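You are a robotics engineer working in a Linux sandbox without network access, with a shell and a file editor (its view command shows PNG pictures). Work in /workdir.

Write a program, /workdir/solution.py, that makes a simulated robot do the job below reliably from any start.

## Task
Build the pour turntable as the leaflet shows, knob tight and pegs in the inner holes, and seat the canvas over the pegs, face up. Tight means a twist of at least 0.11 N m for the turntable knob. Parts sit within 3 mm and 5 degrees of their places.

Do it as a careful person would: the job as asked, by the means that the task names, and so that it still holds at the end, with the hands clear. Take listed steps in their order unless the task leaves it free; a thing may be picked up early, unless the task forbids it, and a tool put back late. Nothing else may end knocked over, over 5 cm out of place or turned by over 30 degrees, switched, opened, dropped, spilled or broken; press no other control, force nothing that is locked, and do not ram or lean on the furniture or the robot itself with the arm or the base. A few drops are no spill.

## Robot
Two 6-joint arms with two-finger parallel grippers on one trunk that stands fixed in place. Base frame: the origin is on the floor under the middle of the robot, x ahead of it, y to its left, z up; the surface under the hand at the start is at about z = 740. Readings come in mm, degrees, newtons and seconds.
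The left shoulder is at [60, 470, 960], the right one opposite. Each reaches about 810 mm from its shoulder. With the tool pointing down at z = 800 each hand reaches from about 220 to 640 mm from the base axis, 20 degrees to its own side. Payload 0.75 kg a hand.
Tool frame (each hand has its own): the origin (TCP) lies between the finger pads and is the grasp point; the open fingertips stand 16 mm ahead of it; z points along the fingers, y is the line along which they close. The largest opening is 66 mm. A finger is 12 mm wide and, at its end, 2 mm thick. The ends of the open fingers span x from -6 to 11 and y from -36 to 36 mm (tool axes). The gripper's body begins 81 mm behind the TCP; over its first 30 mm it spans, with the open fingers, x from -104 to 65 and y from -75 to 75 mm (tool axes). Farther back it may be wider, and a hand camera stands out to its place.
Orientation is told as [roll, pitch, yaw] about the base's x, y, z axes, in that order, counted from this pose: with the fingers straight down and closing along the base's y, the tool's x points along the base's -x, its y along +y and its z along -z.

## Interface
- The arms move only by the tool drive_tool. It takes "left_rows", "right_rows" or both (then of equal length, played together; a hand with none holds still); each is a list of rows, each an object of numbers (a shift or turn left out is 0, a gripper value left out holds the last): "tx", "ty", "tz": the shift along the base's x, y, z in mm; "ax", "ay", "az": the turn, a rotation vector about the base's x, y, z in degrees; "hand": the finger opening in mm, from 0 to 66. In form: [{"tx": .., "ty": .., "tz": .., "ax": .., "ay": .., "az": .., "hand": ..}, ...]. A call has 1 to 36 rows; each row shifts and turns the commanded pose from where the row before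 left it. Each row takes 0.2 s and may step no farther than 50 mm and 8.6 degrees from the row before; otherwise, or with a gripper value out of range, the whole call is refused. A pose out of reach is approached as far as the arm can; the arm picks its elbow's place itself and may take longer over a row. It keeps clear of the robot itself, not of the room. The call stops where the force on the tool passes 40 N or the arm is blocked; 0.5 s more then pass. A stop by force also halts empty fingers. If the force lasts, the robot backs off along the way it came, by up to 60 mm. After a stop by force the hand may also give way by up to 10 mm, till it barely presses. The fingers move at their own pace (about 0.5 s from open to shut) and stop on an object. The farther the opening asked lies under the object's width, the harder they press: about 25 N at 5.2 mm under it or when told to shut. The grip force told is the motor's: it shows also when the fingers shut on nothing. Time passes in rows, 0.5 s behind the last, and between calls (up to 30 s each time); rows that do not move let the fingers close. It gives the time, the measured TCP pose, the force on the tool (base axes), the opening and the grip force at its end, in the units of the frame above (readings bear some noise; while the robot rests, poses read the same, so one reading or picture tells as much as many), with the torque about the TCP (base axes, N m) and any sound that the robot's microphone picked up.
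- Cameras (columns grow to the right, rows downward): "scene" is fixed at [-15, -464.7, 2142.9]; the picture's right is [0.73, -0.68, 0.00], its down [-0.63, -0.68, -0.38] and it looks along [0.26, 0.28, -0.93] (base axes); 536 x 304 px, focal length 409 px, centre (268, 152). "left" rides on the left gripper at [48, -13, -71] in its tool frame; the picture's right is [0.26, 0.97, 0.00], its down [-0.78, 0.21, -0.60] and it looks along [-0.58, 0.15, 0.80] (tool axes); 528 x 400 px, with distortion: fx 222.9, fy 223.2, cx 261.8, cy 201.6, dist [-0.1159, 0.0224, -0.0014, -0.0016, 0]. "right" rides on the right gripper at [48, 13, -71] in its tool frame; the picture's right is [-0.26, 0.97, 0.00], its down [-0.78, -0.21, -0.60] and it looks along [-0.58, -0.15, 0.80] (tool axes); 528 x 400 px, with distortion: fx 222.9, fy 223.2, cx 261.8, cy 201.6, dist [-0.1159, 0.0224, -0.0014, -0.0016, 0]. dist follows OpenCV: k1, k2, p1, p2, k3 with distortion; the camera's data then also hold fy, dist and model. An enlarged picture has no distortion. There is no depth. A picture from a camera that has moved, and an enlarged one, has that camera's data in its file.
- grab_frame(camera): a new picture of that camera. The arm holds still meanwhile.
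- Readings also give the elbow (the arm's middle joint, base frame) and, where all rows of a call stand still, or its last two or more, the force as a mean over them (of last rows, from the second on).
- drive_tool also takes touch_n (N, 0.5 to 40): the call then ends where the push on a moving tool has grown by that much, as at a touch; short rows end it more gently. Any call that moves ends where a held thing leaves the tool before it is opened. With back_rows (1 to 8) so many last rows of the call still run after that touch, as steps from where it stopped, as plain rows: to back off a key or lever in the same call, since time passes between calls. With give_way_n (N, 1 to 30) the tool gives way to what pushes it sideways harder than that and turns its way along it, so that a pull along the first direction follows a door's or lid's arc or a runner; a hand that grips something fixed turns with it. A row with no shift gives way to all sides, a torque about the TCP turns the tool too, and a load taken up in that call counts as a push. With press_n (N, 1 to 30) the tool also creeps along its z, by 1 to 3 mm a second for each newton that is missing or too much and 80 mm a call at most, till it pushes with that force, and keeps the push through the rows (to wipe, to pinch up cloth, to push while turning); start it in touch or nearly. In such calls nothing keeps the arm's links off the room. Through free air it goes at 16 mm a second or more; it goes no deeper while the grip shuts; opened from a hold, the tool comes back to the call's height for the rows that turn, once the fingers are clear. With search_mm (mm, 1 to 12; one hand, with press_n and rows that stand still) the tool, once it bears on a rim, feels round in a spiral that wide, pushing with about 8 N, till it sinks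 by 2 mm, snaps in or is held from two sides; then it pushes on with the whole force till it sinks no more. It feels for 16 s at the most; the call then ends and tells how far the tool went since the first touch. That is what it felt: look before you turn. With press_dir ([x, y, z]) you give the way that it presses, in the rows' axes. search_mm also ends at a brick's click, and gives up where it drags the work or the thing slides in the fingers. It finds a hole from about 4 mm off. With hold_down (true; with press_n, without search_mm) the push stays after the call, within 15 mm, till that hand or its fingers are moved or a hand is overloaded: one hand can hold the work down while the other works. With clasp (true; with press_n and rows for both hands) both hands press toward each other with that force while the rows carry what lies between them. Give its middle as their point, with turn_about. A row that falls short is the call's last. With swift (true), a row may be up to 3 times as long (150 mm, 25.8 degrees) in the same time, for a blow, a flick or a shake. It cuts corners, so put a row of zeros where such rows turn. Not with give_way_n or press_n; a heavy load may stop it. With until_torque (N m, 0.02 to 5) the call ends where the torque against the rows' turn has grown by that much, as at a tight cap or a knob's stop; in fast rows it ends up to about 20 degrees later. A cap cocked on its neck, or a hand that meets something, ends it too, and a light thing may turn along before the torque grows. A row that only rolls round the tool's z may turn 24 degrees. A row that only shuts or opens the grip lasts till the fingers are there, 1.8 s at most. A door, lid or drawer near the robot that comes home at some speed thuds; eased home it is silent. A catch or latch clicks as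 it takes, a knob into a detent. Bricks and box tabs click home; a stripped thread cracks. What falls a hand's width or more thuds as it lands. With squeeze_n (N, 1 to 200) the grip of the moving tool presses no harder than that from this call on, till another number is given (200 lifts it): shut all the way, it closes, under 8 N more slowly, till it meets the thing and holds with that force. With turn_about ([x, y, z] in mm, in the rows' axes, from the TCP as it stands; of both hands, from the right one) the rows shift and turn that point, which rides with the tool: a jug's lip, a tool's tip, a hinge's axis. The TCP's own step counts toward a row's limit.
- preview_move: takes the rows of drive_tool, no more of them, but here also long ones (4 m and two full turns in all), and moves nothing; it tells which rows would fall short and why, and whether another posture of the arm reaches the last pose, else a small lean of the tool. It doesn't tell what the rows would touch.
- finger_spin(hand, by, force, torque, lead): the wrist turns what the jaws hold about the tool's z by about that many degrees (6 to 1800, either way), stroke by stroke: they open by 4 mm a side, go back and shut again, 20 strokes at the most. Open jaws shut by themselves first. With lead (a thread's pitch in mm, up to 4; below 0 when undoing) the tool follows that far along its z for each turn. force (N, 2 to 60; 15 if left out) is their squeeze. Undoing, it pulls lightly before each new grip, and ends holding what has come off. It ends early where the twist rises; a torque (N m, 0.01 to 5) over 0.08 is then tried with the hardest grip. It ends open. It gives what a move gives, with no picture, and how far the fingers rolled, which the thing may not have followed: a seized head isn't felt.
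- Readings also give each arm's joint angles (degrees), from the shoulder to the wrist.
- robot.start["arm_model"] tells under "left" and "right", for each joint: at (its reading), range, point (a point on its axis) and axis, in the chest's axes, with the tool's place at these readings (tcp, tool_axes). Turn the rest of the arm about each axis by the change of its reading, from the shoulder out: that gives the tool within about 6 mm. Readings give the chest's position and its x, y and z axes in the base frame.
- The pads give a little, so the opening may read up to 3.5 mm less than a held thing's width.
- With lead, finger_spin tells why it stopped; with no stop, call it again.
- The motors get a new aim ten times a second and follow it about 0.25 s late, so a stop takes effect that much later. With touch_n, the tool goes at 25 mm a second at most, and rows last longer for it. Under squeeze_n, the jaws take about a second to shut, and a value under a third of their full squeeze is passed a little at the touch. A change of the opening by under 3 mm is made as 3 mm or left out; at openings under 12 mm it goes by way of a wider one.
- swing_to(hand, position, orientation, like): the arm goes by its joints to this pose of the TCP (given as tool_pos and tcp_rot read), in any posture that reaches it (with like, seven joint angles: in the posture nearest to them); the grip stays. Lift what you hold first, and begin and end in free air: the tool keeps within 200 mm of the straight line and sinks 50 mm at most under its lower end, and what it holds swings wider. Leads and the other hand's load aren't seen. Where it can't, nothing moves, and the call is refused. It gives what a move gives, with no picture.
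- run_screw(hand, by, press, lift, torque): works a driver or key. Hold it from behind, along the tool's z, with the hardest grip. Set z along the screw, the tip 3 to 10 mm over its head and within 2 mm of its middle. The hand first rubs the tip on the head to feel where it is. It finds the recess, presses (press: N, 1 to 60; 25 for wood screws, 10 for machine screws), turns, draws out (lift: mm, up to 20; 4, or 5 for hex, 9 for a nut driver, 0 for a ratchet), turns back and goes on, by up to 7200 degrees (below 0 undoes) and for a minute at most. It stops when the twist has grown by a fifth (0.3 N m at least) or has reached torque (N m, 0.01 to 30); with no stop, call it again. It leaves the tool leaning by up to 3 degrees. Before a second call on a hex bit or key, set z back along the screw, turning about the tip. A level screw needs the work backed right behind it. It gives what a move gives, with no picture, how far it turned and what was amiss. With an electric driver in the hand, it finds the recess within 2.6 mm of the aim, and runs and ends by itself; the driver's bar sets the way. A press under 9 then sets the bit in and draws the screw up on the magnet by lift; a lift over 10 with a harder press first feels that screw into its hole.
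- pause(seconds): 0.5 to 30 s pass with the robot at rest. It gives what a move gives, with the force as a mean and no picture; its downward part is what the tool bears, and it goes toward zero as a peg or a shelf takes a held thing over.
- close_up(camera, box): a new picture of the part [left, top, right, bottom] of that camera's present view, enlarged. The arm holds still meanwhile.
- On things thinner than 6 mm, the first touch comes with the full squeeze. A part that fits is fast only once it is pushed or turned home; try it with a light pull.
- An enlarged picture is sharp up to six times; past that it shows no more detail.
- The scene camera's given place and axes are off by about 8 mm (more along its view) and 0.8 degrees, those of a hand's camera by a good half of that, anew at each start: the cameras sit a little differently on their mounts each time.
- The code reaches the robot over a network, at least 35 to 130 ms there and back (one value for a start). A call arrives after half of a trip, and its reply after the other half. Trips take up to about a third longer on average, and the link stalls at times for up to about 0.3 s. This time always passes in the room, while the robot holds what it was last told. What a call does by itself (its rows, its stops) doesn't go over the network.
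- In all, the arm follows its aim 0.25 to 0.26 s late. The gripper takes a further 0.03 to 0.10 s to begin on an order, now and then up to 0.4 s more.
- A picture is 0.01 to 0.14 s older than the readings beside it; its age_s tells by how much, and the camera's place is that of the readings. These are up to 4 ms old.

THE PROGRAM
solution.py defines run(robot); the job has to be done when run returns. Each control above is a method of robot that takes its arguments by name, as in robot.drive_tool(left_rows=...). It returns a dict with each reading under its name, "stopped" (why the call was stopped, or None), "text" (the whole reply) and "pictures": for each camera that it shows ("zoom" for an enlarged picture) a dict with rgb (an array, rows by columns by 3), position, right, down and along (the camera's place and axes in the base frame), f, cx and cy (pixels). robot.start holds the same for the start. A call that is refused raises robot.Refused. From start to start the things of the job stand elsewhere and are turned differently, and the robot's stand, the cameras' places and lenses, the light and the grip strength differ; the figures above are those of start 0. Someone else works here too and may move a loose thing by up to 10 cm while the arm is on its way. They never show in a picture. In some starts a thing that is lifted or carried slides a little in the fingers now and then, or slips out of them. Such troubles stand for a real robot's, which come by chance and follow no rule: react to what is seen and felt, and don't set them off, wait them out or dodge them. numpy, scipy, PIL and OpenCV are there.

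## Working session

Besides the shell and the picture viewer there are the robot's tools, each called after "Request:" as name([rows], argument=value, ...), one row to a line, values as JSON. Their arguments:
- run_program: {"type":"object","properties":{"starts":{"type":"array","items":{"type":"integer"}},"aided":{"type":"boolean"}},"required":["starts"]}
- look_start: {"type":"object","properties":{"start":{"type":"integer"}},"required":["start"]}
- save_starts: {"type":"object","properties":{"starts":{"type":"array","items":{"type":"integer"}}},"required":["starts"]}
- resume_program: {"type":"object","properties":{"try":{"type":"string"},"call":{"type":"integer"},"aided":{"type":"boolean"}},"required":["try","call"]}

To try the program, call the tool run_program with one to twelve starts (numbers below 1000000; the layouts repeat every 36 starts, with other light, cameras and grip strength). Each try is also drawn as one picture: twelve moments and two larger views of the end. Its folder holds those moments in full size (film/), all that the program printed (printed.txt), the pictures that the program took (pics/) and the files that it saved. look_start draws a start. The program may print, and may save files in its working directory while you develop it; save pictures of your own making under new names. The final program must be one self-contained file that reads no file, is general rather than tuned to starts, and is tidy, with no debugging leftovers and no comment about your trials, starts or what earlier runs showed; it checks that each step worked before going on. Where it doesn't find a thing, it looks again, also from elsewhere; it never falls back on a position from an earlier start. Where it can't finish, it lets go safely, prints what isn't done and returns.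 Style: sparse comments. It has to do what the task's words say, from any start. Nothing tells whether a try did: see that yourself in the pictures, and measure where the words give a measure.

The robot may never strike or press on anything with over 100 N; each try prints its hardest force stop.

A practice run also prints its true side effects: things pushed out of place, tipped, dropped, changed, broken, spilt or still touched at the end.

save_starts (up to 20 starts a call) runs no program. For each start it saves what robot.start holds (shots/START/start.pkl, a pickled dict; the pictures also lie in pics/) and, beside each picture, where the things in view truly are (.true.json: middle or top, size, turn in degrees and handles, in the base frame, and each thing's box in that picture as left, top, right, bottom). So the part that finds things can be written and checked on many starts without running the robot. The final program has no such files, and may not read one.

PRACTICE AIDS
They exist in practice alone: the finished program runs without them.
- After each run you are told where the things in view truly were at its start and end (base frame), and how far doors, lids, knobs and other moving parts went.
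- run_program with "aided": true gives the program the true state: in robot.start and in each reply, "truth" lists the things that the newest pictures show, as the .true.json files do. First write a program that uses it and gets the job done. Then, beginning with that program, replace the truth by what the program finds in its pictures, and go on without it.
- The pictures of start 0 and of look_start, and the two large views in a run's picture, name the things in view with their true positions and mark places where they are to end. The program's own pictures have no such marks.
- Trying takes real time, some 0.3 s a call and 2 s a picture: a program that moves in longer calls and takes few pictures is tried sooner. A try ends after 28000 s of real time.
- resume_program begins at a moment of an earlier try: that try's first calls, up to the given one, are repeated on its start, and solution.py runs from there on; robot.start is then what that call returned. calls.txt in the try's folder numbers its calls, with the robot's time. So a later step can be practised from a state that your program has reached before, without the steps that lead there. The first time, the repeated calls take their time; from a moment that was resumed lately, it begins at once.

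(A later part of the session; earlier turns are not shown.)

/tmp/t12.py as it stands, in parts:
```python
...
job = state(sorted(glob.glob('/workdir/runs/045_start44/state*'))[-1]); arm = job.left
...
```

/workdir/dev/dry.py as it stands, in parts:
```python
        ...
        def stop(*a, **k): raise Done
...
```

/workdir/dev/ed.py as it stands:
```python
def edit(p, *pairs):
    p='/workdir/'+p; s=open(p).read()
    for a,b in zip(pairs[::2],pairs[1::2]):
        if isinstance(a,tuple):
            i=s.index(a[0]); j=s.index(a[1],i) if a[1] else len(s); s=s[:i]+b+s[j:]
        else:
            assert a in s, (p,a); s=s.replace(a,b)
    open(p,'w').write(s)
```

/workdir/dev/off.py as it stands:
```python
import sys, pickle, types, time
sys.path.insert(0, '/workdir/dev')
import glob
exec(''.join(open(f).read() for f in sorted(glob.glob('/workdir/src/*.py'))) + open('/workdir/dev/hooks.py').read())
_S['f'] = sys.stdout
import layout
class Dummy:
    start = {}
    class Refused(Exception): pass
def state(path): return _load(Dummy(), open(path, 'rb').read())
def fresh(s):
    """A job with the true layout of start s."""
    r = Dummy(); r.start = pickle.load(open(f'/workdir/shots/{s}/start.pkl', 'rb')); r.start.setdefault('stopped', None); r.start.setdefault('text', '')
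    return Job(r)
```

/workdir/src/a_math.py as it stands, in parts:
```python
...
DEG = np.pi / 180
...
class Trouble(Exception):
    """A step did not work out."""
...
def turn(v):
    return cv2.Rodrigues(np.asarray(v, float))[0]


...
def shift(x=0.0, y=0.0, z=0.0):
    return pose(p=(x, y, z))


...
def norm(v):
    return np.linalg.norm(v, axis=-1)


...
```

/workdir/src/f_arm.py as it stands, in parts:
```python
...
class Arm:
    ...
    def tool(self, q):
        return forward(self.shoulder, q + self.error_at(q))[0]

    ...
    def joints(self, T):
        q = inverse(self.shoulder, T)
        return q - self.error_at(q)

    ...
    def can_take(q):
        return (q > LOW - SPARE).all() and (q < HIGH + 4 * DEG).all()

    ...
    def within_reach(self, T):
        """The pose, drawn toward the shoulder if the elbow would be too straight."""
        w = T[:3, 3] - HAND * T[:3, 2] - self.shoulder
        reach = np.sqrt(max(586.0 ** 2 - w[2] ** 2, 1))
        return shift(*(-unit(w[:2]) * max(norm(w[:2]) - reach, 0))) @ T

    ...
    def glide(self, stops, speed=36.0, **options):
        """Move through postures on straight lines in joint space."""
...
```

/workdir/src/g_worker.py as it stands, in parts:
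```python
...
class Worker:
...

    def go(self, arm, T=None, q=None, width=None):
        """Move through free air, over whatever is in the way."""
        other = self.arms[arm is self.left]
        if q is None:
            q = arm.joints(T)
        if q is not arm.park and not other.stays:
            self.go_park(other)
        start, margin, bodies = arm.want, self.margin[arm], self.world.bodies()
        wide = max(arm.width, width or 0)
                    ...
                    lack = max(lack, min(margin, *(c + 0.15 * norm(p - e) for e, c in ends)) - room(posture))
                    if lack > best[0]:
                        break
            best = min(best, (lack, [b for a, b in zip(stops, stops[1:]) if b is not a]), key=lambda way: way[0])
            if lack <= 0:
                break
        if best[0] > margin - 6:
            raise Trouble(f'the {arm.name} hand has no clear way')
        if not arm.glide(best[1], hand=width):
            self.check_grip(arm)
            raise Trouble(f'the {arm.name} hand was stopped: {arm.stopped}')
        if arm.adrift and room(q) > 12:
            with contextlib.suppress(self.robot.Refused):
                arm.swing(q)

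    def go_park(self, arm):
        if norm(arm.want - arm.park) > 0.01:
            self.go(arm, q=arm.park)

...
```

```bash
cd /workdir && cat > /tmp/e.py <<'E'
exec(open('/workdir/dev/ed.py').read())
s = open('src/g_worker.py').read()
a, b = s.index('    def go(self, arm'), s.index('        if not arm.glide(best[1], hand=width):')
new = '''    def route(self, arm, q, width):
        """The postures by which the arm gets to q through free air, over whatever is in the way."""
        start, margin, bodies = arm.want, self.margin[arm], self.world.bodies()
        room = lambda q: self.room(arm, arm.tool(q), bodies, margin, width, arm.load)
        ends = [(arm.tool(end)[:3, 3], room(end) - 4) for end in (start, q)]

        def raised(q, z):
            T = arm.tool(q)
            return q if T[2, 3] > z - 10 else arm.joints(arm.within_reach(shift(z=z - T[2, 3]) @ T))

        def lack(stops, limit=np.inf):
            if not all(stop is start or stop is q or abs(stop[4]) > 8 * DEG and arm.can_take(stop) for stop in stops):
                return np.inf
            worst = 0.0
            for a, b in zip(stops, stops[1:]):
                for t in np.linspace(0, 1, int(np.abs(b - a) @ (500, 500, 300, 200, 200, 130) / 30) + 2)[1:]:
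                    posture = a + (b - a) * t
                    p = arm.tool(posture)[:3, 3]
                    worst = max(worst, min(margin, *(c + 0.15 * norm(p - e) for e, c in ends)) - room(posture))
                    if worst > limit:
                        return worst
            return worst

        def way_out(end):
            T = arm.tool(end)
            aside = [T @ shift(z=-d) for d in (45, 90)] + [shift(*45 * turn((0, 0, a))[:, 0]) @ T for a in np.arange(8) * np.pi / 4]
            return min([end, *map(arm.joints, aside)], key=lambda out: lack([end, out, raised(out, 910)]))

        best = (np.inf, None)
        for direct in (True, False):
            if best[0] > 4:
                first, last = (start, q) if direct else (way_out(start), way_out(q))
                for z in (0, 830, 870, 910, 960, 1030, 1100):
                    if best[0] > 0:
                        stops = [start, first, raised(first, z), raised(last, z), last, q]
                        best = min(best, (lack(stops, best[0]), stops), key=lambda way: way[0])
        if best[0] > margin - 6:
            raise Trouble(f'the {arm.name} hand has no clear way')
        return [b for a, b in zip(best[1], best[1][1:]) if b is not a]

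    def go(self, arm, T=None, q=None, width=None):
        other = self.arms[arm is self.left]
        if q is None:
            q = arm.joints(T)
        if q is not arm.park and not other.stays:
            self.go_park(other)
        wide = max(arm.width, width or 0)
'''
s = s[:a] + new + s[b:]
open('src/g_worker.py', 'w').write(s)
edit('src/g_worker.py', "if not arm.glide(best[1], hand=width):", "if not arm.glide(self.route(arm, q, wide), hand=width):",
 "if arm.adrift and room(q) > 12:", "if arm.adrift and self.room(arm, arm.tool(q), self.world.bodies(), 13, wide, arm.load) > 12:")
E
python3 /tmp/e.py; cat >> /tmp/t12.py <<'E'
t0 = time.time(); r = job.route(arm, np.array([-52, 25, 103, -70, 42, -72]) * DEG, 21); print(time.time() - t0, [(arm.tool(x)[:3, 3], x / DEG) for x in r])
t0 = time.time(); r = job.route(arm, arm.park, 21); print(time.time() - t0, [(arm.tool(x)[:3, 3], x / DEG) for x in r])
E
python3 /tmp/t12.py | tail -2; n=$(grep -n "silver" runs/045_start50/log.txt | grep attempt | head -1 | cut -d: -f1); sed -n "$n,\$p" runs/045_start50/log.txt | cut -c1-190 | head -70
```

```text
0.45084333419799805 [(array([343.3,  89.1, 795.3]), array([ -66. ,   30.5,  115. ,   87.8,   31.3, -112.2])), (array([343.3,  89.1, 910. ]), array([-66. ,  14.5, 112.4,  60.3,  37. , -79.5])), (array([275.3,  -6.8, 910. ]), array([-52. ,  23.4, 102.4, -67.7,  42.7, -75.1])), (array([275.3,  -6.8, 896. ]), array([-52.,  25., 103., -70.,  42., -72.]))]
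0.3269472122192383 [(array([343.3,  89.1, 795.3]), array([ -66. ,   30.5,  115. ,   87.8,   31.3, -112.2])), (array([  -9.6,  239.5, 1019.9]), array([-105.9,  -22. ,  119.8,    0. ,   82.2,    0.1]))]
 355 attempt ('silver arm',) t=547 real=617
 355  plan silver arm right cost 3.1 lean 26 open 38 q [ 22.  61.  51.  24.  63. -83.] -> [345. -14. 807.] q [ 49.  34.  90.  27.  47. -76.]
 357  see r silver arm share 0.80 n 232 d 157 off 3.6 err [-0.8 -0.9 -2.8] yaw -0.0 tilt 0.3/0
 357  learn silver arm [ 589.3 -152.7  739.3] err [-0.7 -1.7 -0.7] yaw -0.1 tilt 0.0/0
 368  creep -> -0.1 n 9 entry: lat 0.5 1.0 0.5 ang 0.8 F0 3.2 after: maxlat 0.5 maxFxy 4.8 maxF 0.0 end F 2.3 3.9 3.1
 369  take width 19.4
 372  see r silver arm share 0.43 n 65 d 120 off 2.3 FAILED
 373  see r silver arm share 0.82 n 67 d 123 off 5.4 err [-1.1  0.7  2.4] yaw 1.6 tilt 4.3/0 moved [ 2.7  4.   1.3 -2.2 -1.4 -4.7]
 374  STOPPED stopped in row 17 (right hand): the held thing left the tool; the commanded pose is now the measured one
 374  TEXT ['stopped in row 17 (right hand): the held thing left the tool; the commanded pose is now the measured one']
 377  swing right
 378  see r silver arm share 0.22 n 239 d 166 off 14.8 FAILED
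 380  see r silver arm share 0.26 n 247 d 190 off 13.6 FAILED
 382  see r silver arm share 0.33 n 239 d 188 off 9.2 FAILED
 382  inspect silver arm
 384   swing right
 388   read_map base[345, -14] silv? coll[214, -84] knob[246, -175] canv[412, 362] rack[238, 362] leaf[646, 80] peg[268, 173] peg[288, 331] peg[284, 406] peg[288, 497]
 390   read_map base[345, -14] silv? coll[214, -84] knob[246, -175] canv[412, 362] rack[238, 362] leaf[646, 80] peg[268, 173] peg[288, 331] peg[284, 406] peg[288, 497]
 393   swing left
 394   read_map base[345, -14] silv? coll[214, -84] knob[246, -175] canv[412, 362] rack[238, 362] leaf[646, 80] peg[268, 173] peg[288, 331] peg[284, 406] peg[288, 497]
 397   read_map base[345, -14] silv? coll[214, -84] knob[246, -175] canv[412, 362] rack[238, 362] leaf[646, 80] peg[268, 173] peg[288, 331] peg[284, 406] peg[288, 497]
 400   read_map base[345, -14] silv? coll[214, -84] knob[246, -175] canv[412, 362] rack[238, 362] leaf[646, 80] peg[268, 173] peg[288, 331] peg[284, 406] peg[288, 497]
 403   read_map base[345, -14] silv? coll[214, -84] knob[246, -175] canv[412, 362] rack[238, 362] leaf[646, 80] peg[268, 173] peg[288, 331] peg[284, 406] peg[288, 497]
 406   read_map base[345, -14] silv? coll[214, -84] knob[246, -175] canv[412, 362] rack[238, 362] leaf[646, 80] peg[268, 173] peg[288, 331] peg[284, 406] peg[288, 497]
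 406   TROUBLE the silver arm is nowhere to be seen
 406  inspect silver arm
 408   swing left
 412   read_map base[345, -14] silv? coll[214, -84] knob[246, -175] canv[412, 362] rack[238, 362] leaf[646, 80] peg[268, 173] peg[288, 331] peg[284, 406] peg[288, 497]
 414   swing right
 415   read_map base[345, -14] silv? coll[214, -84] knob[246, -175] canv[412, 362] rack[238, 362] leaf[646, 80] peg[268, 173] peg[288, 331] peg[284, 406] peg[288, 497]
 418   read_map base[345, -14] silv? coll[214, -84] knob[246, -175] canv[412, 362] rack[238, 362] leaf[646, 80] peg[268, 173] peg[288, 331] peg[284, 406] peg[288, 497]
 421   read_map base[345, -14] silv? coll[214, -84] knob[246, -175] canv[412, 362] rack[238, 362] leaf[646, 80] peg[268, 173] peg[288, 331] peg[284, 406] peg[288, 497]
 424   read_map base[345, -14] silv? coll[214, -84] knob[246, -175] canv[412, 362] rack[238, 362] leaf[646, 80] peg[268, 173] peg[288, 331] peg[284, 406] peg[288, 497]
 427   read_map base[345, -14] silv? coll[214, -84] knob[246, -175] canv[412, 362] rack[238, 362] leaf[646, 80] peg[268, 173] peg[288, 331] peg[284, 406] peg[288, 497]
 430   read_map base[345, -14] silv? coll[214, -84] knob[246, -175] canv[412, 362] rack[238, 362] leaf[646, 80] peg[268, 173] peg[288, 331] peg[284, 406] peg[288, 497]
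 430   TROUBLE the silver arm is nowhere to be seen
 430  inspect silver arm
 432   swing left
 436   read_map base[345, -14] silv? coll[214, -84] knob[246, -175] canv[412, 362] rack[238, 362] leaf[646, 80] peg[268, 173] peg[288, 331] peg[284, 406] peg[288, 497]
 438   swing right
 439   read_map base[345, -14] silv? coll[214, -84] knob[246, -175] canv[412, 362] rack[238, 362] leaf[646, 80] peg[268, 173] peg[288, 331] peg[284, 406] peg[288, 497]
 442   read_map base[345, -14] silv? coll[214, -84] knob[246, -175] canv[412, 362] rack[238, 362] leaf[646, 80] peg[268, 173] peg[288, 331] peg[284, 406] peg[288, 497]
 445   read_map base[345, -14] silv? coll[214, -84] knob[246, -175] canv[412, 362] rack[238, 362] leaf[646, 80] peg[268, 173] peg[288, 331] peg[284, 406] peg[288, 497]
 448   read_map base[345, -14] silv? coll[214, -84] knob[246, -175] canv[412, 362] rack[238, 362] leaf[646, 80] peg[268, 173] peg[288, 331] peg[284, 406] peg[288, 497]
 451   read_map base[345, -14] silv? coll[214, -84] knob[246, -175] canv[412, 362] rack[238, 362] leaf[646, 80] peg[268, 173] peg[288, 331] peg[284, 406] peg[288, 497]
 454   read_map base[345, -14] silv? coll[214, -84] knob[246, -175] canv[412, 362] rack[238, 362] leaf[646, 80] peg[268, 173] peg[288, 331] peg[284, 406] peg[288, 497]
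 454   TROUBLE the silver arm is nowhere to be seen
 454  inspect silver arm
 456   swing left
 460   read_map base[345, -14] silv? coll[214, -84] knob[244, -175] canv[412, 362] rack[238, 362] leaf[646, 80] peg[268, 173] peg[288, 331] peg[284, 406] peg[288, 497]
 462   swing right
 463   read_map base[345, -14] silv? coll[214, -84] knob[244, -175] canv[412, 362] rack[238, 362] leaf[646, 80] peg[268, 173] peg[288, 331] peg[284, 406] peg[288, 497]
 466   read_map base[345, -14] silv? coll[214, -84] knob[244, -175] canv[412, 362] rack[238, 362] leaf[646, 80] peg[268, 173] peg[288, 331] peg[284, 406] peg[288, 497]
 469   read_map base[345, -14] silv? coll[214, -84] knob[244, -175] canv[412, 362] rack[238, 362] leaf[646, 80] peg[268, 173] peg[288, 331] peg[284, 406] peg[288, 497]
 472   read_map base[345, -14] silv? coll[214, -84] knob[244, -175] canv[412, 362] rack[238, 362] leaf[646, 80] peg[268, 173] peg[288, 331] peg[284, 406] peg[288, 497]
 475   read_map base[345, -14] silv? coll[214, -84] knob[244, -175] canv[412, 362] rack[238, 362] leaf[646, 80] peg[268, 173] peg[288, 331] peg[284, 406] peg[288, 497]
 478   read_map base[345, -14] silv? coll[214, -84] knob[244, -175] canv[412, 362] rack[238, 362] leaf[646, 80] peg[268, 173] peg[288, 331] peg[284, 406] peg[288, 497]
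 478   TROUBLE the silver arm is nowhere to be seen
 479 END t=999 real=1141 in calls 778
```

```bash
cd /workdir && ls runs/045_start50/ov | sed -n '1,400p' | tail -12; ls runs/045_start50/pics | tail -5; python3 dev/mont.py /tmp/m.png 3 0.6 runs/045_start50/ov/0373* runs/045_start50/ov/0378*jpg runs/045_start50/ov/0380*jpg runs/045_start50/ov/0382*jpg 2>&1 | tail -1; cat dev/mont.py; cat src/c_shapes.py src/d_survey.py
```

```text
0357_silverarm.jpg
0357_silverarm.pkl
0372_silverarm.jpg
0372_silverarm.pkl
0373_silverarm.jpg
0373_silverarm.pkl
0378_silverarm.jpg
0378_silverarm.pkl
0380_silverarm.jpg
0380_silverarm.pkl
0382_silverarm.jpg
0382_silverarm.pkl
521_zoom.png
525_zoom.json
525_zoom.png
528_zoom.json
528_zoom.png
PIL.UnidentifiedImageError: cannot identify image file 'runs/045_start50/ov/0373_silverarm.pkl'
import sys
from PIL import Image, ImageDraw
def mont(files, out, cols=2, scale=1.0, rot=0):
    ims=[Image.open(f).convert('RGB') for f in files]
    if rot: ims=[i.rotate(rot,expand=True) for i in ims]
    ims=[i.resize((int(i.width*scale),int(i.height*scale)),Image.LANCZOS) for i in ims]
    w=max(i.width for i in ims); h=max(i.height for i in ims)
    rows=(len(ims)+cols-1)//cols
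    M=Image.new('RGB',(w*cols,h*rows))
    d=ImageDraw.Draw(M)
    for k,i in enumerate(ims):
        M.paste(i,((k%cols)*w,(k//cols)*h))
        d.text(((k%cols)*w+3,(k//cols)*h+3),'/'.join(files[k].split('/')[-3::2])[-32:],fill=(255,255,0))
    M.save(out)
if __name__=='__main__':
    out=sys.argv[1]; cols=int(sys.argv[2]); scale=float(sys.argv[3]); 
    mont(sys.argv[4:],out,cols,scale)


# ---------------------------------------------------------------- shapes

class Solid:
    """A convex body."""

    def __init__(self, corners):
        self.corners = np.array(corners, float)
        planes = np.unique(ConvexHull(self.corners).equations.round(5), axis=0)
        self.normals, self.offsets = planes[:, :3].T, planes[:, 3]

    def distance(self, P):
        return (P @ self.normals + self.offsets).max(-1)

    def blocks(self, eye, P, grow):
        a, b = eye @ self.normals + self.offsets - grow, P @ self.normals + self.offsets - grow
        t = a / np.where(np.abs(a - b) < 1e-9, 1e-9, a - b)
        enter = np.where(a > 0, np.where(b < 0, t, 2), 0).max(1)
        return enter < np.where((a <= 0) & (b > 0), t, 1).min(1)


def circle(r, z, n, x=0.0, y=0.0):
    a = np.arange(n) * 2 * np.pi / n
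    return np.c_[x + r * np.cos(a), y + r * np.sin(a), z + 0 * a], np.c_[-np.sin(a), np.cos(a), 0 * a]


def line(a, b, n):
    a, b = np.array(a, float), np.array(b, float)
    return a + (np.arange(n)[:, None] + 0.5) / n * (b - a), np.tile(unit(b - a), (n, 1))


def drum(r, z0, z1, top=None):
    n = 40 if r > 20 else 20
    return Solid(np.r_[circle(r, z0, n)[0], circle(top or r, z1, n)[0]])


def block(x, y, z):
    return Solid(list(itertools.product(x, y, z)))


class Shape:
    """Solids, and edges: rings (r, z, points, fillet[, x, y]), flanks (r, z0, z1, points), lines (a, b, points)."""

    def __init__(self, solids, rings=(), flanks=(), lines=()):
        self.solids, self.flanks = solids, flanks
        edges = [circle(*ring[:3], *ring[4:]) for ring in rings] + [line(*ends) for ends in lines]
        edges = edges or [(solid.corners, solid.corners) for solid in solids]
        self.P, self.D = (np.vstack(part) for part in zip(*edges))
        self.fillet = np.zeros(len(self.P))
        fillets = [ring[3] for ring in rings for _ in range(ring[2])]
        self.fillet[:len(fillets)] = fillets
        self.cloud = np.vstack([self.P[::3]] + [solid.corners for solid in solids])
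        self.radius, self.low, self.high = norm(self.cloud).max(), self.cloud.min(0), self.cloud.max(0)

    def hides(self, eye, P, grow):
        hidden = np.zeros(len(P), bool)
        for solid in self.solids:
            hidden |= solid.blocks(eye, P, grow)
        return hidden

    def edges_from(self, eye):
        """All edge points and their directions, and which of them show."""
        side = unit(np.cross(self.D, self.P - eye))
        facing = (side * (unit(self.P * (1, 1, 0)) + np.sign(self.fillet)[:, None] * UP)).sum(1)
        edges = [(self.P + (np.abs(self.fillet) * np.sign(facing))[:, None] * side, self.D)]
        shows = [(self.fillet == 0) | (np.abs(facing) > 0.95)]
        distance, bearing = norm(eye[:2]), np.arctan2(eye[1], eye[0])
        for (r, z0, z1, n), way in itertools.product(self.flanks, (-1, 1)):
            a = bearing + way * np.arccos(min(r / distance, 1))
            edges.append(line((r * np.cos(a), r * np.sin(a), z0), (r * np.cos(a), r * np.sin(a), z1), n))
            shows.append(np.full(n, distance > 1.5 * r))
        P, D = (np.vstack(part) for part in zip(*edges))
        return P, D, np.concatenate(shows) & ~self.hides(eye, P, -0.25)

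    def seen_from(self, eye):
        P, D, shows = self.edges_from(eye)
        return P[shows], D[shows]


def outline_of(corners, z, n):
    return [((*corners[i - 1], z), (*corners[i], z), n) for i in range(len(corners))]


SIGNS = ((1, 1), (1, -1), (-1, -1), (-1, 1))
TIP_TOP, INNER_HOLE, STEM, CANVAS_REST = 100.0, 92.8, 10.4, 45.0


def base_shape():
    return Shape([drum(79, 1, 18.8), drum(15, 10, 28.9), drum(5, 20, 91), drum(4, 88, 99)],
                 rings=[(77, 16.7, 120, 3), (77, 4.7, 60, -3), (15, 28.9, 30, 0), (3, TIP_TOP, 16, 0), (5, 91, 16, 0)],
                 flanks=[(5, 30, 88, 18), (80, 5, 16, 2)])


def ring_shape(r, bore):
    return Shape([drum(r, 0, 12)], [(r, 12, 60, 0), (r, 0, 60, 0), (bore, 12, 30, 0)], [(r, 1, 11, 6)])


def hub_shape(boss=27.0, flange=9.0, top=27.0, bore=5.4, near=11.3, far=18.5):
    lugs = [[(s * near, t * near), (s * far, t * near), (s * far, t * far), (s * near, t * far)] for s, t in SIGNS]
    return Shape([drum(55, 1, flange), drum(boss, 0, top)]
                 + [block((s * near, s * far), (t * near, t * far), (20, 33)) for s, t in SIGNS],
                 rings=[(55, flange, 80, 0), (55, 1, 50, 0), (boss, top, 50, 0), (bore, top, 20, 0)],
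                 flanks=[(boss, 12, 24, 4)], lines=[edge for lug in lugs for edge in outline_of(lug, 33, 4)])


def bar_shape(notch_up, notch=10.5, bore=6.0, hole=4.5, inner=INNER_HOLE, outer=118.2):
    top = 6 if notch_up else 12
    lines = []
    for s, t in SIGNS:
        lines += [((s * notch, t * 10, z), (s * 130, t * 10, z), n) for z, n in ((12, 30), (0, 12))]
    for s in (-1, 1):
        lines += [((s * 130, -10, 12), (s * 130, 10, 12), 8), ((-notch, s * 10, top), (notch, s * 10, top), 6)]
        lines += [((s * notch, -10, 12), (s * notch, 10, 12), 8)] * notch_up
    solids = [block((s * notch, s * 130), (-10, 10), (0, 12)) for s in (-1, 1)]
    return Shape(solids + [block((-12, 12), (-10, 10), (top - 6, top))], lines=lines,
                 rings=[(bore, top, 24, 0)] + [(hole, 12, 20, 0, x, 0) for x in (-outer, -inner, inner, outer)])


def peg_shape(r=11.5, low=STEM, high=34.4, pin=40.9, thin=4.0, stem=4.0):
    return Shape([drum(r, low, high - 0.5), drum(thin, 0, pin), drum(thin, pin, 44, 0.5)],
                 rings=[(r - 0.8, high - 0.8, 50, 0.8), (r, low, 50, 0), (thin, pin, 14, 0), (thin, high, 14, 0),
                        (stem, 1, 12, 0)],
                 flanks=[(r, 13, 31, 12), (thin, 35, 40, 3), (stem, 2, 9, 4)])


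def canvas_shape(half=101.5, low=0.0, high=17.0):
    square = [(s * half, t * half) for s, t in SIGNS]
    return Shape([block((-half, half), (-half, half), (0, 17))],
                 lines=outline_of(square, high, 50) + outline_of(square, low, 25))


SHAPES = {
    'base': base_shape(),
    'bearing': ring_shape(17, 5.5),
    'hub': hub_shape(),
    'blue arm': bar_shape(True),
    'silver arm': bar_shape(False),
    'collar': ring_shape(13, 5.45),
    'knob': Shape([drum(17, 1.3, 12.5), drum(16, 12.5, 14, 15.7)],
                  [(15.7, 14, 60, 0), (17.05, 12.5, 60, 0.002), (17.05, 1.3, 60, 0)], [(17.05, 2, 11, 6)]),
    'peg': peg_shape(),
    'canvas': canvas_shape(),
    'battens': Shape([block((-110, 110), (s * 41, s * 59), (0, 45)) for s in (-1, 1)]),
    'rack': Shape([block((-100, 100), (-16, 16), (0, 15))]),
    'leaflet': Shape([Solid([(x, y, z) for y in (-215, 215) for x, z in ((-3, 0), (200, 0), (180, 270), (200, 270))])]),
    # The robot's platform, with the room that the robot keeps from itself.
    'platform': Shape([Solid([(x, y, z) for y in (-650, 650)
                              for x, z in ((-300, 0), (155, 0), (174, 30), (174, 99), (152, 119), (-300, 119))])]),
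}

# Height at which a thing is pinched, lowest height for the fingertips, and its width there.
GRIPS = {'bearing': (7, 2.2, 34), 'collar': (7, 2.2, 26), 'knob': (8, 2.5, 34), 'hub': (19, 11.5, 54),
         'blue arm': (7, 2.2, 20), 'silver arm': (7, 2.2, 20), 'peg': (25, 17, 23), 'base': (50, 34, 10)}
# The same for the base once that part is on it.
HANDLES = {'bearing': (58, 44, 10), 'hub': (86, 76, 10), 'blue arm': (89, 82, 10), 'collar': (86, 82, 26), 'knob': (100, 94, 34)}

PAD = 4.5
# Along a finger: z, x from, x to, thickness.
FINGER = ((16, -0.5, 9.5, 2), (0, -6, 13, 7), (-20, -13, 17, 13), (-40, -20, 23, 21), (-76, -29, 29, 23))


def finger_edges(width):
    lines = []
    for s in (-1, 1):
        y = width / 2 + 0.2
        lines += [((0.6, s * y, 16), (8.4, s * y, 16), 8),
                  ((-1.09, s * (y + 0.19), 14), (-10.75, s * (y + 2.82), -14), 16),
                  ((9.8, s * (y + 2.14), 14), (14.4, s * (y + 12.33), -9), 16)]
    return Shape([], lines=lines)


@functools.lru_cache(None)
def finger_shape(width):
    return Shape([Solid([(x, s * (width / 2 + y), z) for z, x0, x1, thick in FINGER[i:i + 2]
                         for x in (x0, x1) for y in (0, thick)]) for s in (-1, 1) for i in range(4)])


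@functools.lru_cache(None)
def hand_points(side, width):
    """Points on a hand's surface in its tool frame, and the extra room that each needs."""
    points = []
    for z, s in itertools.product((16, 11, 5, -2, -10, -20, -30, -42, -54, -66), (-1, 1)):
        x0, x1, thick = (np.interp(-z, [-row[0] for row in FINGER], [row[k] for row in FINGER]) for k in (1, 2, 3))
        points += [(x, s * (width / 2 + y), z, max(-z / 20, 0))
                   for x in np.linspace(x0, x1, 3 if z > -25 else 5) for y in (0, thick)]
    for x, y, z in (((-32, 32), (-75, 75), (-78, -105)), ((-107, -50), (-25, 25), (-95, -142)),
                    ((40, 65), (-side * 27, side), (-62, -92)), ((-32, 32), (-32, 32), (-140, -235))):
        grid = [np.linspace(a, b, int(abs(b - a) / 18) + 2) for a, b in (x, y, z)]
        points += [(*p, 5) for p in itertools.product(*grid) if p[0] in x or p[1] in y or p[2] == z[0]]
    points = np.array(points)
    return points[:, :3], points[:, 3]


# ---------------------------------------------------------------- finding things on the table

CELL, CORNER, MAP_SIZE, MAP_Z = 2.0, np.array([150.0, -760.0]), (375, 690), TABLE + 12
# Log red and log blue over green, counted from the table's colour.
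COLOURS = {'table': (0, 0), 'blue': (-0.27, 0.19), 'orange': (0.85, -0.5), 'brass': (0.3, -0.7),
           'gleam': (0.06, -0.25), 'wood': (0.39, -0.24), 'grey': (0.09, 0.13)}
# Colour, length, width (none if round) and height of what shows from above.
LOOKS = {'canvas': ('white', 203, 203, 60), 'base': ('blue', 160, 0, 15), 'hub': ('orange', 110, 0, 8),
         'blue arm': ('blue', 260, 21, 9), 'silver arm': ('white', 260, 21, 10), 'rack': ('wood', 200, 32, 12),
         'collar': ('brass', 26, 0, 9), 'knob': ('dark', 35, 0, 9), 'bearing': ('white', 34, 0, 11),
         'peg': ('white', 24, 0, 24)}


def tones(rgb):
    """Colour and brightness against the table's, or None where no table shows."""
    log = np.log(cv2.GaussianBlur(rgb.astype(np.float32), (0, 0), 0.8) + 3)
    red, blue, light = log[..., 0] - log[..., 1], log[..., 2] - log[..., 1], log.max(2)
    table = (np.abs(red + blue + 0.26) < 0.14) & (np.abs(red + 0.03) < 0.2) & (light > 4)
    if table.mean() < 0.05:
        return None
    out = np.dstack([red, blue, light])
    return out - np.median(out[table], axis=0)


def patch(length, width, yaw, reach, x=0.0):
    u, v = np.mgrid[-reach:reach + 1, -reach:reach + 1] * CELL
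    u, v = u * np.cos(yaw) + v * np.sin(yaw) - x, v * np.cos(yaw) - u * np.sin(yaw)
    inside = np.minimum(length / 2 - np.abs(u), width / 2 - np.abs(v)) if width else length / 2 - np.hypot(u, v)
    return np.clip(inside / CELL + 0.5, 0, 1).astype(np.float32)


def mean_over(image, area):
    return cv2.filter2D(image, -1, area / area.sum(), borderType=cv2.BORDER_CONSTANT)


class TableMap:
    """The table from above, sorted by colour, made of pictures that were taken from one place."""

    def __init__(self, pictures, camera):
        self.eye = camera[:3, 3]
        xy = np.moveaxis(np.indices(MAP_SIZE), 0, -1) * CELL + CORNER
        self.points = np.dstack([xy, np.full(MAP_SIZE, MAP_Z)])
        tone, self.seen = np.zeros(MAP_SIZE + (3,), np.float32), np.zeros(MAP_SIZE, bool)
        C = apply(inv(camera), self.points)
        for picture in pictures:
            uv, toned = picture.project(C), tones(picture.rgb)
            if toned is not None:
                inside = picture.holds(uv, 1) & (C[..., 2] > 1)
                tone[inside] = cv2.remap(toned, uv.astype(np.float32), None, cv2.INTER_LINEAR)[inside]
                self.seen |= inside
        nearest = np.argmin([norm(tone[..., :2] - colour) for colour in COLOURS.values()], axis=0)
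        self.light = np.ascontiguousarray(tone[..., 2])
        masks = {name: nearest == k for k, name in enumerate(COLOURS)}
        masks['dark'] = (masks['grey'] | masks['table']) & (self.light < -0.42)
        masks['white'] = masks['grey'] & (self.light > -0.3)
        masks['table'] &= ~masks['dark'] & self.seen
        masks['orange'] |= masks['wood']
        masks['brass'] |= masks['gleam'] & (self.light > -0.1)
        top = cv2.findNonZero(cv2.morphologyEx(masks['table'].astype(np.uint8), cv2.MORPH_OPEN, np.ones((15, 15))))
        if top is not None:
            self.seen &= cv2.fillConvexPoly(np.zeros(MAP_SIZE, np.uint8), cv2.convexHull(top), 1) > 0
        self.masks = {name: (mask & self.seen).astype(np.float32) for name, mask in masks.items()}

    def blank(self, shape, T, grow=4.0, ground=True):
        """Leave out what a known thing covers."""
        P = apply(inv(T), self.points[::2, ::2].reshape(-1, 3))
        eye = apply(inv(T), self.eye)
        near = norm(np.cross(unit(P - eye), eye)) < shape.radius + grow
        covered = np.zeros(len(P), np.uint8)
        covered[near] = shape.hides(eye, P[near] + (P[near] - eye) * 11 / (self.eye[2] - MAP_Z), grow)
        self.wipe(cv2.resize(covered.reshape(self.points[::2, ::2].shape[:2]), MAP_SIZE[::-1]) > 0, ground)

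    def blank_clutter(self):
        """Leave out everything big that is still there."""
        other = (self.seen & (self.masks['table'] == 0) & (self.masks['wood'] == 0)).astype(np.uint8)
        big = cv2.morphologyEx(other, cv2.MORPH_OPEN, cv2.getStructuringElement(cv2.MORPH_ELLIPSE, (37, 37)))
        self.wipe(cv2.dilate(big, np.ones((21, 21))) > 0, False)

    def wipe(self, covered, ground):
        for name, mask in self.masks.items():
            mask[covered] = ground and name == 'table'
        self.seen[covered] &= ground

    def pose_at(self, score, yaw, height):
        i, j = np.unravel_index(score.argmax(), score.shape)
        p = self.eye + (self.points[i, j] - self.eye) * (self.eye[2] - TABLE - height) / (self.eye[2] - MAP_Z)
        return shift(p[0], p[1], TABLE) @ spin(z=yaw)

    def leaflet(self):
        """The pose of the middle of the leaflet's front edge."""
        other = (self.seen & (self.masks['table'] == 0)).astype(np.float32)
        best = (0.6, None)
        for yaw in np.arange(-24, 25, 3) * DEG:
            inside = patch(40, 420, yaw, 125, 20)
            score = (mean_over(other, inside) - 0.5 * mean_over(other, patch(16, 420, yaw, 125, -8))
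                     - 0.5 * mean_over(other, patch(40, 470, yaw, 125, 20) - inside)) * (self.points[..., 0] > 450)
            if score.max() > best[0]:
                best = (score.max(), self.pose_at(score, yaw, 3))
        return best[1]

    def find(self, kind):
        """Score and pose of the best match for that kind of thing."""
        colour, length, width, height = LOOKS[kind]
        scale = (self.eye[2] - MAP_Z) / (self.eye[2] - TABLE - height)
        length, width, mask = length * scale, width * scale, self.masks[colour]
        reach, rim = int(np.hypot(length, width) / 2 / CELL) + 9, 44 if kind == 'canvas' else 20
        yaws = [0] if not width else np.arange(-45, 45, 3) if width == length else np.arange(-90, 90, 3)
        best = (0, None)
        for yaw in np.array(yaws) * DEG:
            inside = patch(length, width, yaw, reach)
            around = patch(length + rim, width and width + rim, yaw, reach) - inside
            score = mean_over(mask, inside) + mean_over(self.seen - mask, around) - 1
            if 'arm' in kind:  # a part of it that does not show lies under something else
                score -= mean_over(self.masks['table'], patch(length - 8, width - 8, yaw, reach))
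            if kind == 'bearing':
                bore = patch(8, 0, 0, reach)
                depth = mean_over(self.light, inside - patch(14, 0, 0, reach)) - mean_over(self.light, bore)
                score = (score + 0.1) * np.clip(depth / 0.35, 0, 1)
            if length < 50:
                ground = self.masks['table'] + self.masks['wood']
                score *= np.clip(mean_over(ground, patch(length + 40, 0, 0, reach + 5) - np.pad(inside, 5)) / 0.55, 0, 1)
            if score.max() > best[0]:
                best = (score.max(), self.pose_at(score, yaw, height))
        return best

    def take(self, kind):
        """Find a thing and leave it out from then on."""
        score, T = self.find(kind)
        if score < (0.27 if kind in ('peg', 'collar') else 0.45):
            return None
        if kind == 'canvas':
            T = T @ shift(z=CANVAS_REST)
        if kind != 'rack':
            self.blank(SHAPES[kind], T, 5.0 if kind in ('peg', 'canvas') else 3.0)
        return T
```

```bash
cd /workdir && python3 dev/mont.py /tmp/m.png 2 0.6 runs/045_start50/ov/0373*jpg runs/045_start50/ov/0378*jpg runs/045_start50/ov/0380*jpg runs/045_start50/ov/0382*jpg; grep -n "" runs/045_start50/calls.txt | sed -n 398,420p | cut -c1-150
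```

```text
398:398 643.4 s drive_tool
399:399 648.5 s drive_tool
400:400 648.6 s close_up
401:401 660.8 s drive_tool
402:402 665.7 s drive_tool
403:403 665.8 s close_up
404:404 677.8 s drive_tool
405:405 682.7 s drive_tool
406:406 682.9 s close_up
407:407 695.0 s drive_tool
408:408 695.8 s swing_to
409:409 696.0 s close_up
410:410 696.1 s close_up
411:411 696.2 s close_up
412:412 696.4 s close_up
413:413 704.6 s drive_tool
414:414 705.4 s swing_to
415:415 705.6 s close_up
416:416 715.7 s drive_tool
417:417 719.1 s drive_tool
418:418 719.3 s close_up
419:419 729.6 s drive_tool
420:420 734.9 s drive_tool
```

View /tmp/m.png

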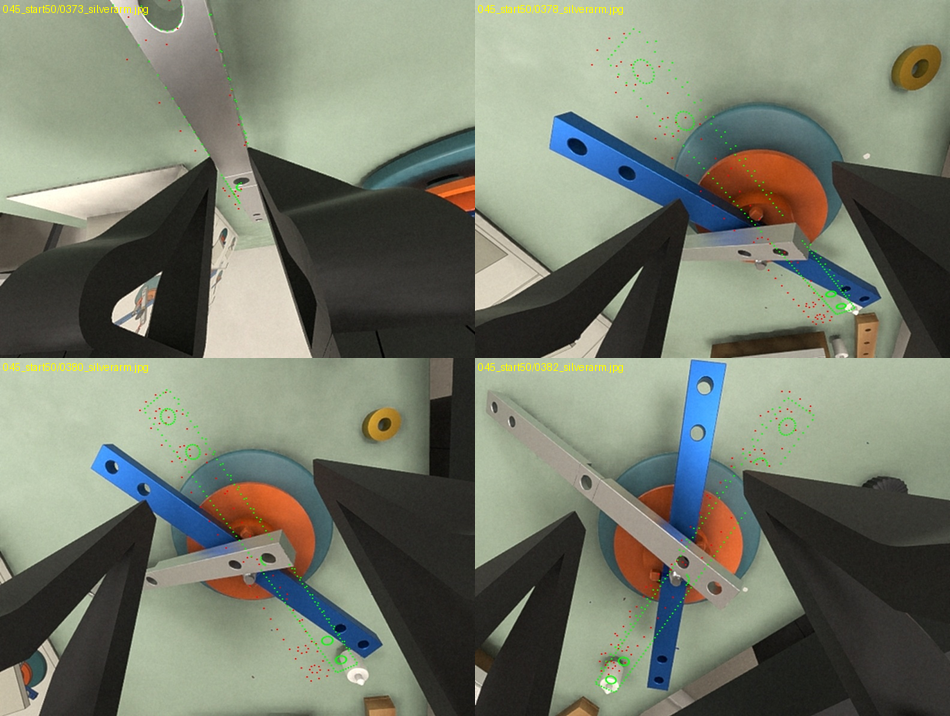

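```bash
cd /workdir && for d in runs/0[2-4]*_start*; do [ -f $d/log.txt ] || continue; n=$(grep -c "STOPPED.*left the tool\|TROUBLE.*slipped" $d/log.txt); if [ $n -gt 0 ]; then echo "== $d"; grep -A5 "STOPPED.*left the tool\|TROUBLE.*slipped" $d/log.txt | grep -v TEXT | grep "STOPPED\|slipped\|learn\|FAILED" | cut -c1-110 | head -6; fi; done; ls runs | sed 's/_start.*//' | sort | uniq -c | awk '{printf "%s:%s ", $2, $1}'
```

```text
== runs/024_start1
 214  STOPPED stopped in row 9 (right hand): the held thing left the tool; the commanded pose is now the measu
 217   see r blue arm share 0.29 n 188 d 195 off 26.9 FAILED
 219   see r blue arm share 0.29 n 204 d 211 off 18.9 FAILED
== runs/027_start11
  56  STOPPED stopped in row 12 (right hand): the held thing left the tool; the commanded pose is now the meas
  61   learn base [399.6  -9.5 740. ] err [-7.4 -3.5 -0. ] tilt 0.0/0
== runs/032_start14
  61  STOPPED stopped in row 12 (left hand): the held thing left the tool; the commanded pose is now the measu
  67   see r base share 0.34 n 176 d 250 off 35.0 FAILED
  69   see r base share 0.14 n 188 d 237 off 23.0 FAILED
== runs/032_start22
 275  STOPPED stopped in row 5 (right hand): the held thing left the tool; the commanded pose is now the measu
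 279   learn silver arm [ 323.7 -346.5  739.9] err [-7.3 -1.5 -0.1] yaw -0.5 tilt 0.1/0
== runs/033_start15
  91  STOPPED stopped in row 15 (right hand): the held thing left the tool; the commanded pose is now the meas
  97   learn base [493.4 -44.  740. ] err [-0.6  3.  -0. ] tilt 0.0/0
== runs/033_start3
  97  STOPPED stopped in row 19 (right hand): the held thing left the tool; the commanded pose is now the meas
 103   learn base [ 530.3 -144.2  740. ] err [5.4 2.9 0. ] tilt 0.1/0
== runs/033_start50
  57  STOPPED stopped in row 12 (left hand): the held thing left the tool; the commanded pose is now the measu
  63   see r base share 0.26 n 179 d 242 off 25.9 FAILED
  65   see r base share 0.34 n 171 d 249 off 28.9 FAILED
== runs/033_start7
  92  STOPPED stopped in row 20 (left hand): the held thing left the tool; the commanded pose is now the measu
  99   see r base share 0.43 n 172 d 245 off 28.4 FAILED
 101   see r base share 0.41 n 193 d 234 off 26.3 FAILED
== runs/035_start76
  93  STOPPED stopped in row 18 (left hand): the held thing left the tool; the commanded pose is now the measu
  99   see r base share 0.28 n 176 d 250 off 23.2 FAILED
 101   see r base share 0.56 n 167 d 258 off 29.9 FAILED
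 121  STOPPED stopped in row 13 (right hand): the held thing left the tool; the commanded pose is now the meas
 127   learn base [407.7 -23.2 740. ] err [1.7 5.8 0. ] tilt 0.0/0
== runs/035_start86
  57  STOPPED stopped in row 11 (left hand): the held thing left the tool; the commanded pose is now the measu
  63   see r base share 0.39 n 176 d 253 off 29.9 FAILED
  65   see r base share 0.26 n 189 d 236 off 24.6 FAILED
  88  STOPPED stopped in row 10 (left hand): the held thing left the tool; the commanded pose is now the measu
  94   see r base share 0.39 n 177 d 249 off 32.0 FAILED
  96   see r base share 0.31 n 187 d 239 off 21.1 FAILED
== runs/037_start39
 109  STOPPED stopped in row 24 (right hand): the held thing left the tool; the commanded pose is now the meas
 115   learn base [ 504.2 -135.6  740. ] err [1.9 4.2 0. ] tilt 0.4/0
== runs/037_start46
  60  STOPPED stopped in row 15 (right hand): the held thing left the tool; the commanded pose is now the meas
  66   learn base [480.4 -38.6 740.1] err [-3.7 -1.9  0.1] tilt 0.3/0
  80  STOPPED stopped in row 13 (right hand): the held thing left the tool; the commanded pose is now the meas
  86   learn base [457.6 -77.7 740. ] err [-4.6 -3.9  0. ] tilt 0.3/0
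 242  STOPPED stopped in row 12 (right hand): the held thing left the tool; the commanded pose is now the meas
 246   see r hub share 0.30 n 202 d 212 off 20.3 FAILED
== runs/037_start59
  61  STOPPED stopped in row 25 (left hand): the held thing left the tool; the commanded pose is now the measu
  67   see r base share 0.24 n 181 d 255 off 27.2 FAILED
  69   see r base share 0.32 n 173 d 266 off 39.8 FAILED
== runs/037_start8
  56  STOPPED stopped in row 15 (right hand): the held thing left the tool; the commanded pose is now the meas
  62   learn base [456.5 -42.7 740.1] err [-1.5 -1.7  0.1] tilt 0.0/0
== runs/037_start93
 373  STOPPED stopped in row 5 (right hand): the held thing left the tool; the commanded pose is now the measu
 377   learn silver arm [ 350.4 -439.4  740. ] err [4.4 2.6 0. ] yaw -0.4 tilt 0.1/0
== runs/045_start38
 136  STOPPED stopped in row 10 (right hand): the held thing left the tool; the commanded pose is now the meas
 140   see r bearing share 0.33 n 124 d 159 off 23.0 FAILED
 142   see r bearing share 0.23 n 123 d 169 off 32.7 FAILED
 416  STOPPED stopped in row 5 (right hand): the held thing left the tool; the commanded pose is now the measu
 420   learn collar [ 692. -498.  740.] err [-5. -7. -0.] tilt 0.1/0
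== runs/045_start44
  91  STOPPED stopped in row 20 (right hand): the held thing left the tool; the commanded pose is now the meas
  98   learn base [432.8 -23.1 740.1] err [-1.1 -2.   0.1] tilt 0.0/0
== runs/045_start45
  56  STOPPED stopped in row 27 (right hand): the held thing left the tool; the commanded pose is now the meas
  63   learn base [442.6 -65.4 740. ] err [-3.4  1.6 -0. ] tilt 0.0/0
== runs/045_start50
  57  STOPPED stopped in row 12 (left hand): the held thing left the tool; the commanded pose is now the measu
  64   see r base share 0.45 n 179 d 246 off 29.9 FAILED
  66   see r base share 0.28 n 190 d 235 off 22.8 FAILED
  89  STOPPED stopped in row 11 (left hand): the held thing left the tool; the commanded pose is now the measu
  96   see r base share 0.52 n 176 d 244 off 29.6 FAILED
  98   see r base share 0.37 n 188 d 234 off 24.0 FAILED
== runs/045_start53
 251  STOPPED stopped in row 1 (right hand): the held thing left the tool; the commanded pose is now the measu
 255   learn silver arm [ 361.  -426.3  739.9] err [ 0.  -1.3 -0.1] yaw 1.0 tilt 0.1/0
== runs/045_start87
  90  STOPPED stopped in row 13 (right hand): the held thing left the tool; the commanded pose is now the meas
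  97   learn base [502.6 -40.2 740.1] err [-1.4  2.8  0.1] tilt 0.0/0
 111  STOPPED stopped in row 14 (right hand): the held thing left the tool; the commanded pose is now the meas
 118   learn base [466.5 -66.  740.1] err [-1.5  3.   0.1] tilt 0.0/0
002:1 003:1 004:1 006:1 007:2 008:6 009:1 010:1 011:1 012:1 013:12 014:1 015:1 016:1 017:1 018:1 019:1 020:1 021:1 022:2 023:2 024:1 025:2 026:1 027:3 028:1 029:1 030:1 031:1 032:6 033:10 034:1 035:8 036:1 037:12 038:1 039:1 040:1 041:1 042:1 043:1 044:1 045:12 
```

```bash
cd /workdir && cat src/b_vision.py; sed -n 1,75p src/a_math.py
```

```text
# ---------------------------------------------------------------- pictures and outline fitting

class Picture:
    """An enlarged, undistorted picture."""

    def __init__(self, data):
        self.rgb = np.asarray(data['rgb'])
        self.size = np.array(self.rgb.shape[1::-1])
        self.f = np.array([data['f'], data.get('fy', data['f'])])
        self.centre = np.array([data['cx'], data['cy']]) - 0.5
        self.told = axes_pose(data['right'], data['down'], data['along'], data['position'])
        self.smooth = cv2.GaussianBlur(np.sqrt(self.rgb.astype(np.float32) + 4), (0, 0), 0.9)
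        self.edge_maps = {}

    def project(self, P):
        return P[..., :2] / np.maximum(P[..., 2:], 1.0) * self.f + self.centre

    def holds(self, uv, margin=4):
        return ((uv > margin) & (uv < self.size - 1 - margin)).all(-1)

    def outline(self, T, P, D):
        """Pixels and normals of edge points P that run along D."""
        C = apply(T, P)
        uv = self.project(C)
        return uv, unit(self.project(C + 0.05 * D @ T[:3, :3].T) - uv)[:, ::-1] * (1, -1)

    def edges(self, uv, normal, reach):
        """Offset along each normal, and strength, of the likeliest edge."""
        t = np.arange(-reach - 2, reach + 2.01, 0.5)
        lines = uv[:, None] + t[:, None] * normal[:, None]
        along = normal[:, None, ::-1] * (1, -1)
        profile = np.mean([cv2.remap(self.smooth, (lines + k * along).astype(np.float32), None, cv2.INTER_CUBIC,
                                     borderMode=cv2.BORDER_REPLICATE) for k in (-2, 0, 2)], 0)
        g = norm(profile[:, 2:] - profile[:, :-2])
        peak = (g[:, 1:-1] >= g[:, :-2]) & (g[:, 1:-1] > g[:, 2:])
        score = peak * np.sqrt(g[:, 1:-1]) * np.exp(-0.5 * (t[2:-2] / (0.8 * reach)) ** 2)
        i, k = score.argmax(1) + 1, np.arange(len(uv))
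        a, b, c = g[k, i - 1], g[k, i], g[k, i + 1]
        found = score.max(1) > 0
        return found * (t[i + 1] + 0.25 * (a - c) / np.minimum(a - 2 * b + c, -1e-6)), found * b

    def edge_map(self, cell):
        """Edge strength in twelve directions on a grid of that many pixels."""
        if cell not in self.edge_maps:
            w, h = self.size // cell
            small = cv2.resize(self.smooth[:h * cell, :w * cell], (w, h), interpolation=cv2.INTER_AREA)
            small = cv2.GaussianBlur(small, (0, 0), 0.7)
            gx, gy = (cv2.Sobel(small, cv2.CV_32F, a, 1 - a) / 8 for a in (1, 0))
            xx, xy, yy = (gx * gx).sum(2), (gx * gy).sum(2), (gy * gy).sum(2)
            maps = []
            for u, v in zip(np.cos(np.arange(12) * np.pi / 12), np.sin(np.arange(12) * np.pi / 12)):
                across = np.maximum(xx * u * u + 2 * xy * u * v + yy * v * v, 0)
                g = np.maximum(np.sqrt(across) - 1.5 * np.sqrt(np.maximum(xx + yy - across, 0)), 0)
                maps.append(g / (g + 0.2))
            self.edge_maps[cell] = np.array(maps, np.float32)
        return self.edge_maps[cell]


class Fit:
    """A shape's pose in the camera's frame, drawn onto the edges of a picture."""

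    def __init__(self, picture, shape, T, expected, prior, hidden, reach):
        self.share, self.count, self.info = 0.0, 0, np.zeros((6, 6))
        tolerance = np.hypot(0.9, 0.2 * picture.f[0] / norm(T[:3, 3]))
        for reach in np.geomspace(max(reach, 3 * tolerance), 2 * tolerance, 5):
            P, D = shape.seen_from(inv(T)[:3, 3])
            uv, normal = picture.outline(T, P, D)
            keep = picture.holds(uv) & ~hidden(apply(T, P))
            if keep.sum() < 20:
                return
            P, uv, normal = P[keep], uv[keep], normal[keep]
            offset, strength = picture.edges(uv, normal, reach)
            target = uv + offset[:, None] * normal
            for k in range(4):
                C = apply(T, P)
                miss = ((picture.project(C) - target) * normal).sum(1)
                g = normal * picture.f / C[:, 2:]
                g = np.c_[g, -(g * C[:, :2]).sum(1) / C[:, 2]] @ T[:3, :3]
                J = np.c_[np.cross(P, g), g]
                scale = max(tolerance / 2, reach / 3 / (1 + k))
                weight = 0.3 * np.clip(strength / 0.2, 0, 1) / (scale ** 2 + miss ** 2)
                self.info = J.T @ (weight[:, None] * J)
                T = T @ step(-np.linalg.solve(self.info + prior, J.T @ (weight * miss) + prior @ gap(expected, T)))
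        off = gap(expected, T)
        self.pose, self.count = T, len(P)
        self.share = np.mean(np.clip(strength / 0.12, 0, 1) ** 2 * np.exp(-0.5 * (miss / tolerance) ** 2))
        self.share -= 0.003 * off @ prior @ off


def slide_match(picture, uv, normal, cell, cells):
    """Best score, and shift in pixels, of an outline that is slid over the edge map."""
    maps = picture.edge_map(cell)
    ij = np.round((uv + 0.5) / cell - 0.5).astype(int)
    ways = np.round(np.arctan2(normal[:, 1], normal[:, 0]) / np.pi * 12).astype(int) % 12
    d = np.arange(-cells, cells + 1)
    rows, cols = np.clip(ij[:, 1:] + d, 0, maps.shape[1] - 1), np.clip(ij[:, :1] + d, 0, maps.shape[2] - 1)
    score = maps[ways[:, None, None], rows[:, :, None], cols[:, None, :]].mean(0)
    score -= 0.03 * (d[:, None] ** 2 + d ** 2) / cells ** 2
    j, i = np.unravel_index(score.argmax(), score.shape)
    return score[j, i], np.array([d[i], d[j]]) * cell


def locate(picture, shape, expected, cov, hidden):
    """The best Fit within the spread cov of the expected pose, or None."""
    P, D = shape.seen_from(inv(expected)[:3, 3])
    uv = picture.project(apply(expected, P))
    keep = picture.holds(uv, -20) & ~hidden(apply(expected, P))
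    if keep.sum() < 20:
        return None
    keep = np.flatnonzero(keep)[::1 + keep.sum() // 160]
    P, D, uv = P[keep], D[keep], uv[keep]
    draws = np.random.default_rng(0).normal(size=(150, 6)) @ np.linalg.cholesky(cov).T * 1.2
    draws[0] = 0
    poses = [expected @ step(x) for x in draws]
    moves = np.array([picture.project(apply(T, P)) - uv for T in poses])
    shifts = moves.mean(1)
    radius = 2.6 * shifts.std(0).max() + 5
    warp = np.sqrt((norm(moves - shifts[:, None]) ** 2).mean())
    cell = int(np.clip(max(radius / 28, warp / 4), 2, 5))
    trials = []
    for T, moved in list(zip(poses, shifts))[:int(np.clip(10 * (warp / cell) ** 2, 6, 150))]:
        at, normal = picture.outline(T, P, D)
        score, slid = slide_match(picture, at - moved, normal, cell, int(min(radius, 240) / cell) + 1)
        depth = apply(T, P)[:, 2].mean()
        trials.append((score, shift(*((slid - moved) / picture.f * depth)) @ T))
    trials.sort(key=lambda trial: -trial[0])
    prior = np.linalg.inv(cov)
    best = max((Fit(picture, shape, T, expected, prior, hidden, 3 * cell) for _, T in trials[:5]),
               key=lambda fit: fit.share)
    return best if best.share > 0 else None
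"""Build the pour turntable and seat the canvas on its pegs.

Lengths are in mm and angles in radians. Poses are 4x4 matrices; a part's origin is the middle of its underside.
"""
import collections
import contextlib
import functools
import itertools

import cv2
import numpy as np
from scipy.spatial import ConvexHull
from scipy.spatial.transform import Rotation

TABLE = 740.0
DEG = np.pi / 180
UP = np.array([0.0, 0.0, 1.0])


class Trouble(Exception):
    """A step did not work out."""


# ---------------------------------------------------------------- poses

def turn(v):
    return cv2.Rodrigues(np.asarray(v, float))[0]


def rotvec(R):
    return Rotation.from_matrix(R).as_rotvec()


def pose(R=np.eye(3), p=(0, 0, 0)):
    T = np.eye(4)
    T[:3, :3], T[:3, 3] = R, p
    return T


def shift(x=0.0, y=0.0, z=0.0):
    return pose(p=(x, y, z))


def spin(x=0.0, y=0.0, z=0.0):
    return pose(turn((x, y, z)))


def step(x):
    return pose(turn(x[:3]), x[3:])


def gap(A, B):
    """The step that leads from pose A to pose B."""
    D = inv(A) @ B
    return np.r_[rotvec(D[:3, :3]), D[:3, 3]]


def between(A, B, n):
    return [A @ step(gap(A, B) * t) for t in np.linspace(0, 1, n)]


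def inv(T):
    return pose(T[:3, :3].T, -T[:3, :3].T @ T[:3, 3])


def apply(T, P):
    return np.asarray(P, float) @ T[:3, :3].T + T[:3, 3]


def axes_pose(right, down, along, p):
    U, _, V = np.linalg.svd(np.array([right, down, along], float).T)
    return pose(U @ V, p)


def yaw_of(T):
```

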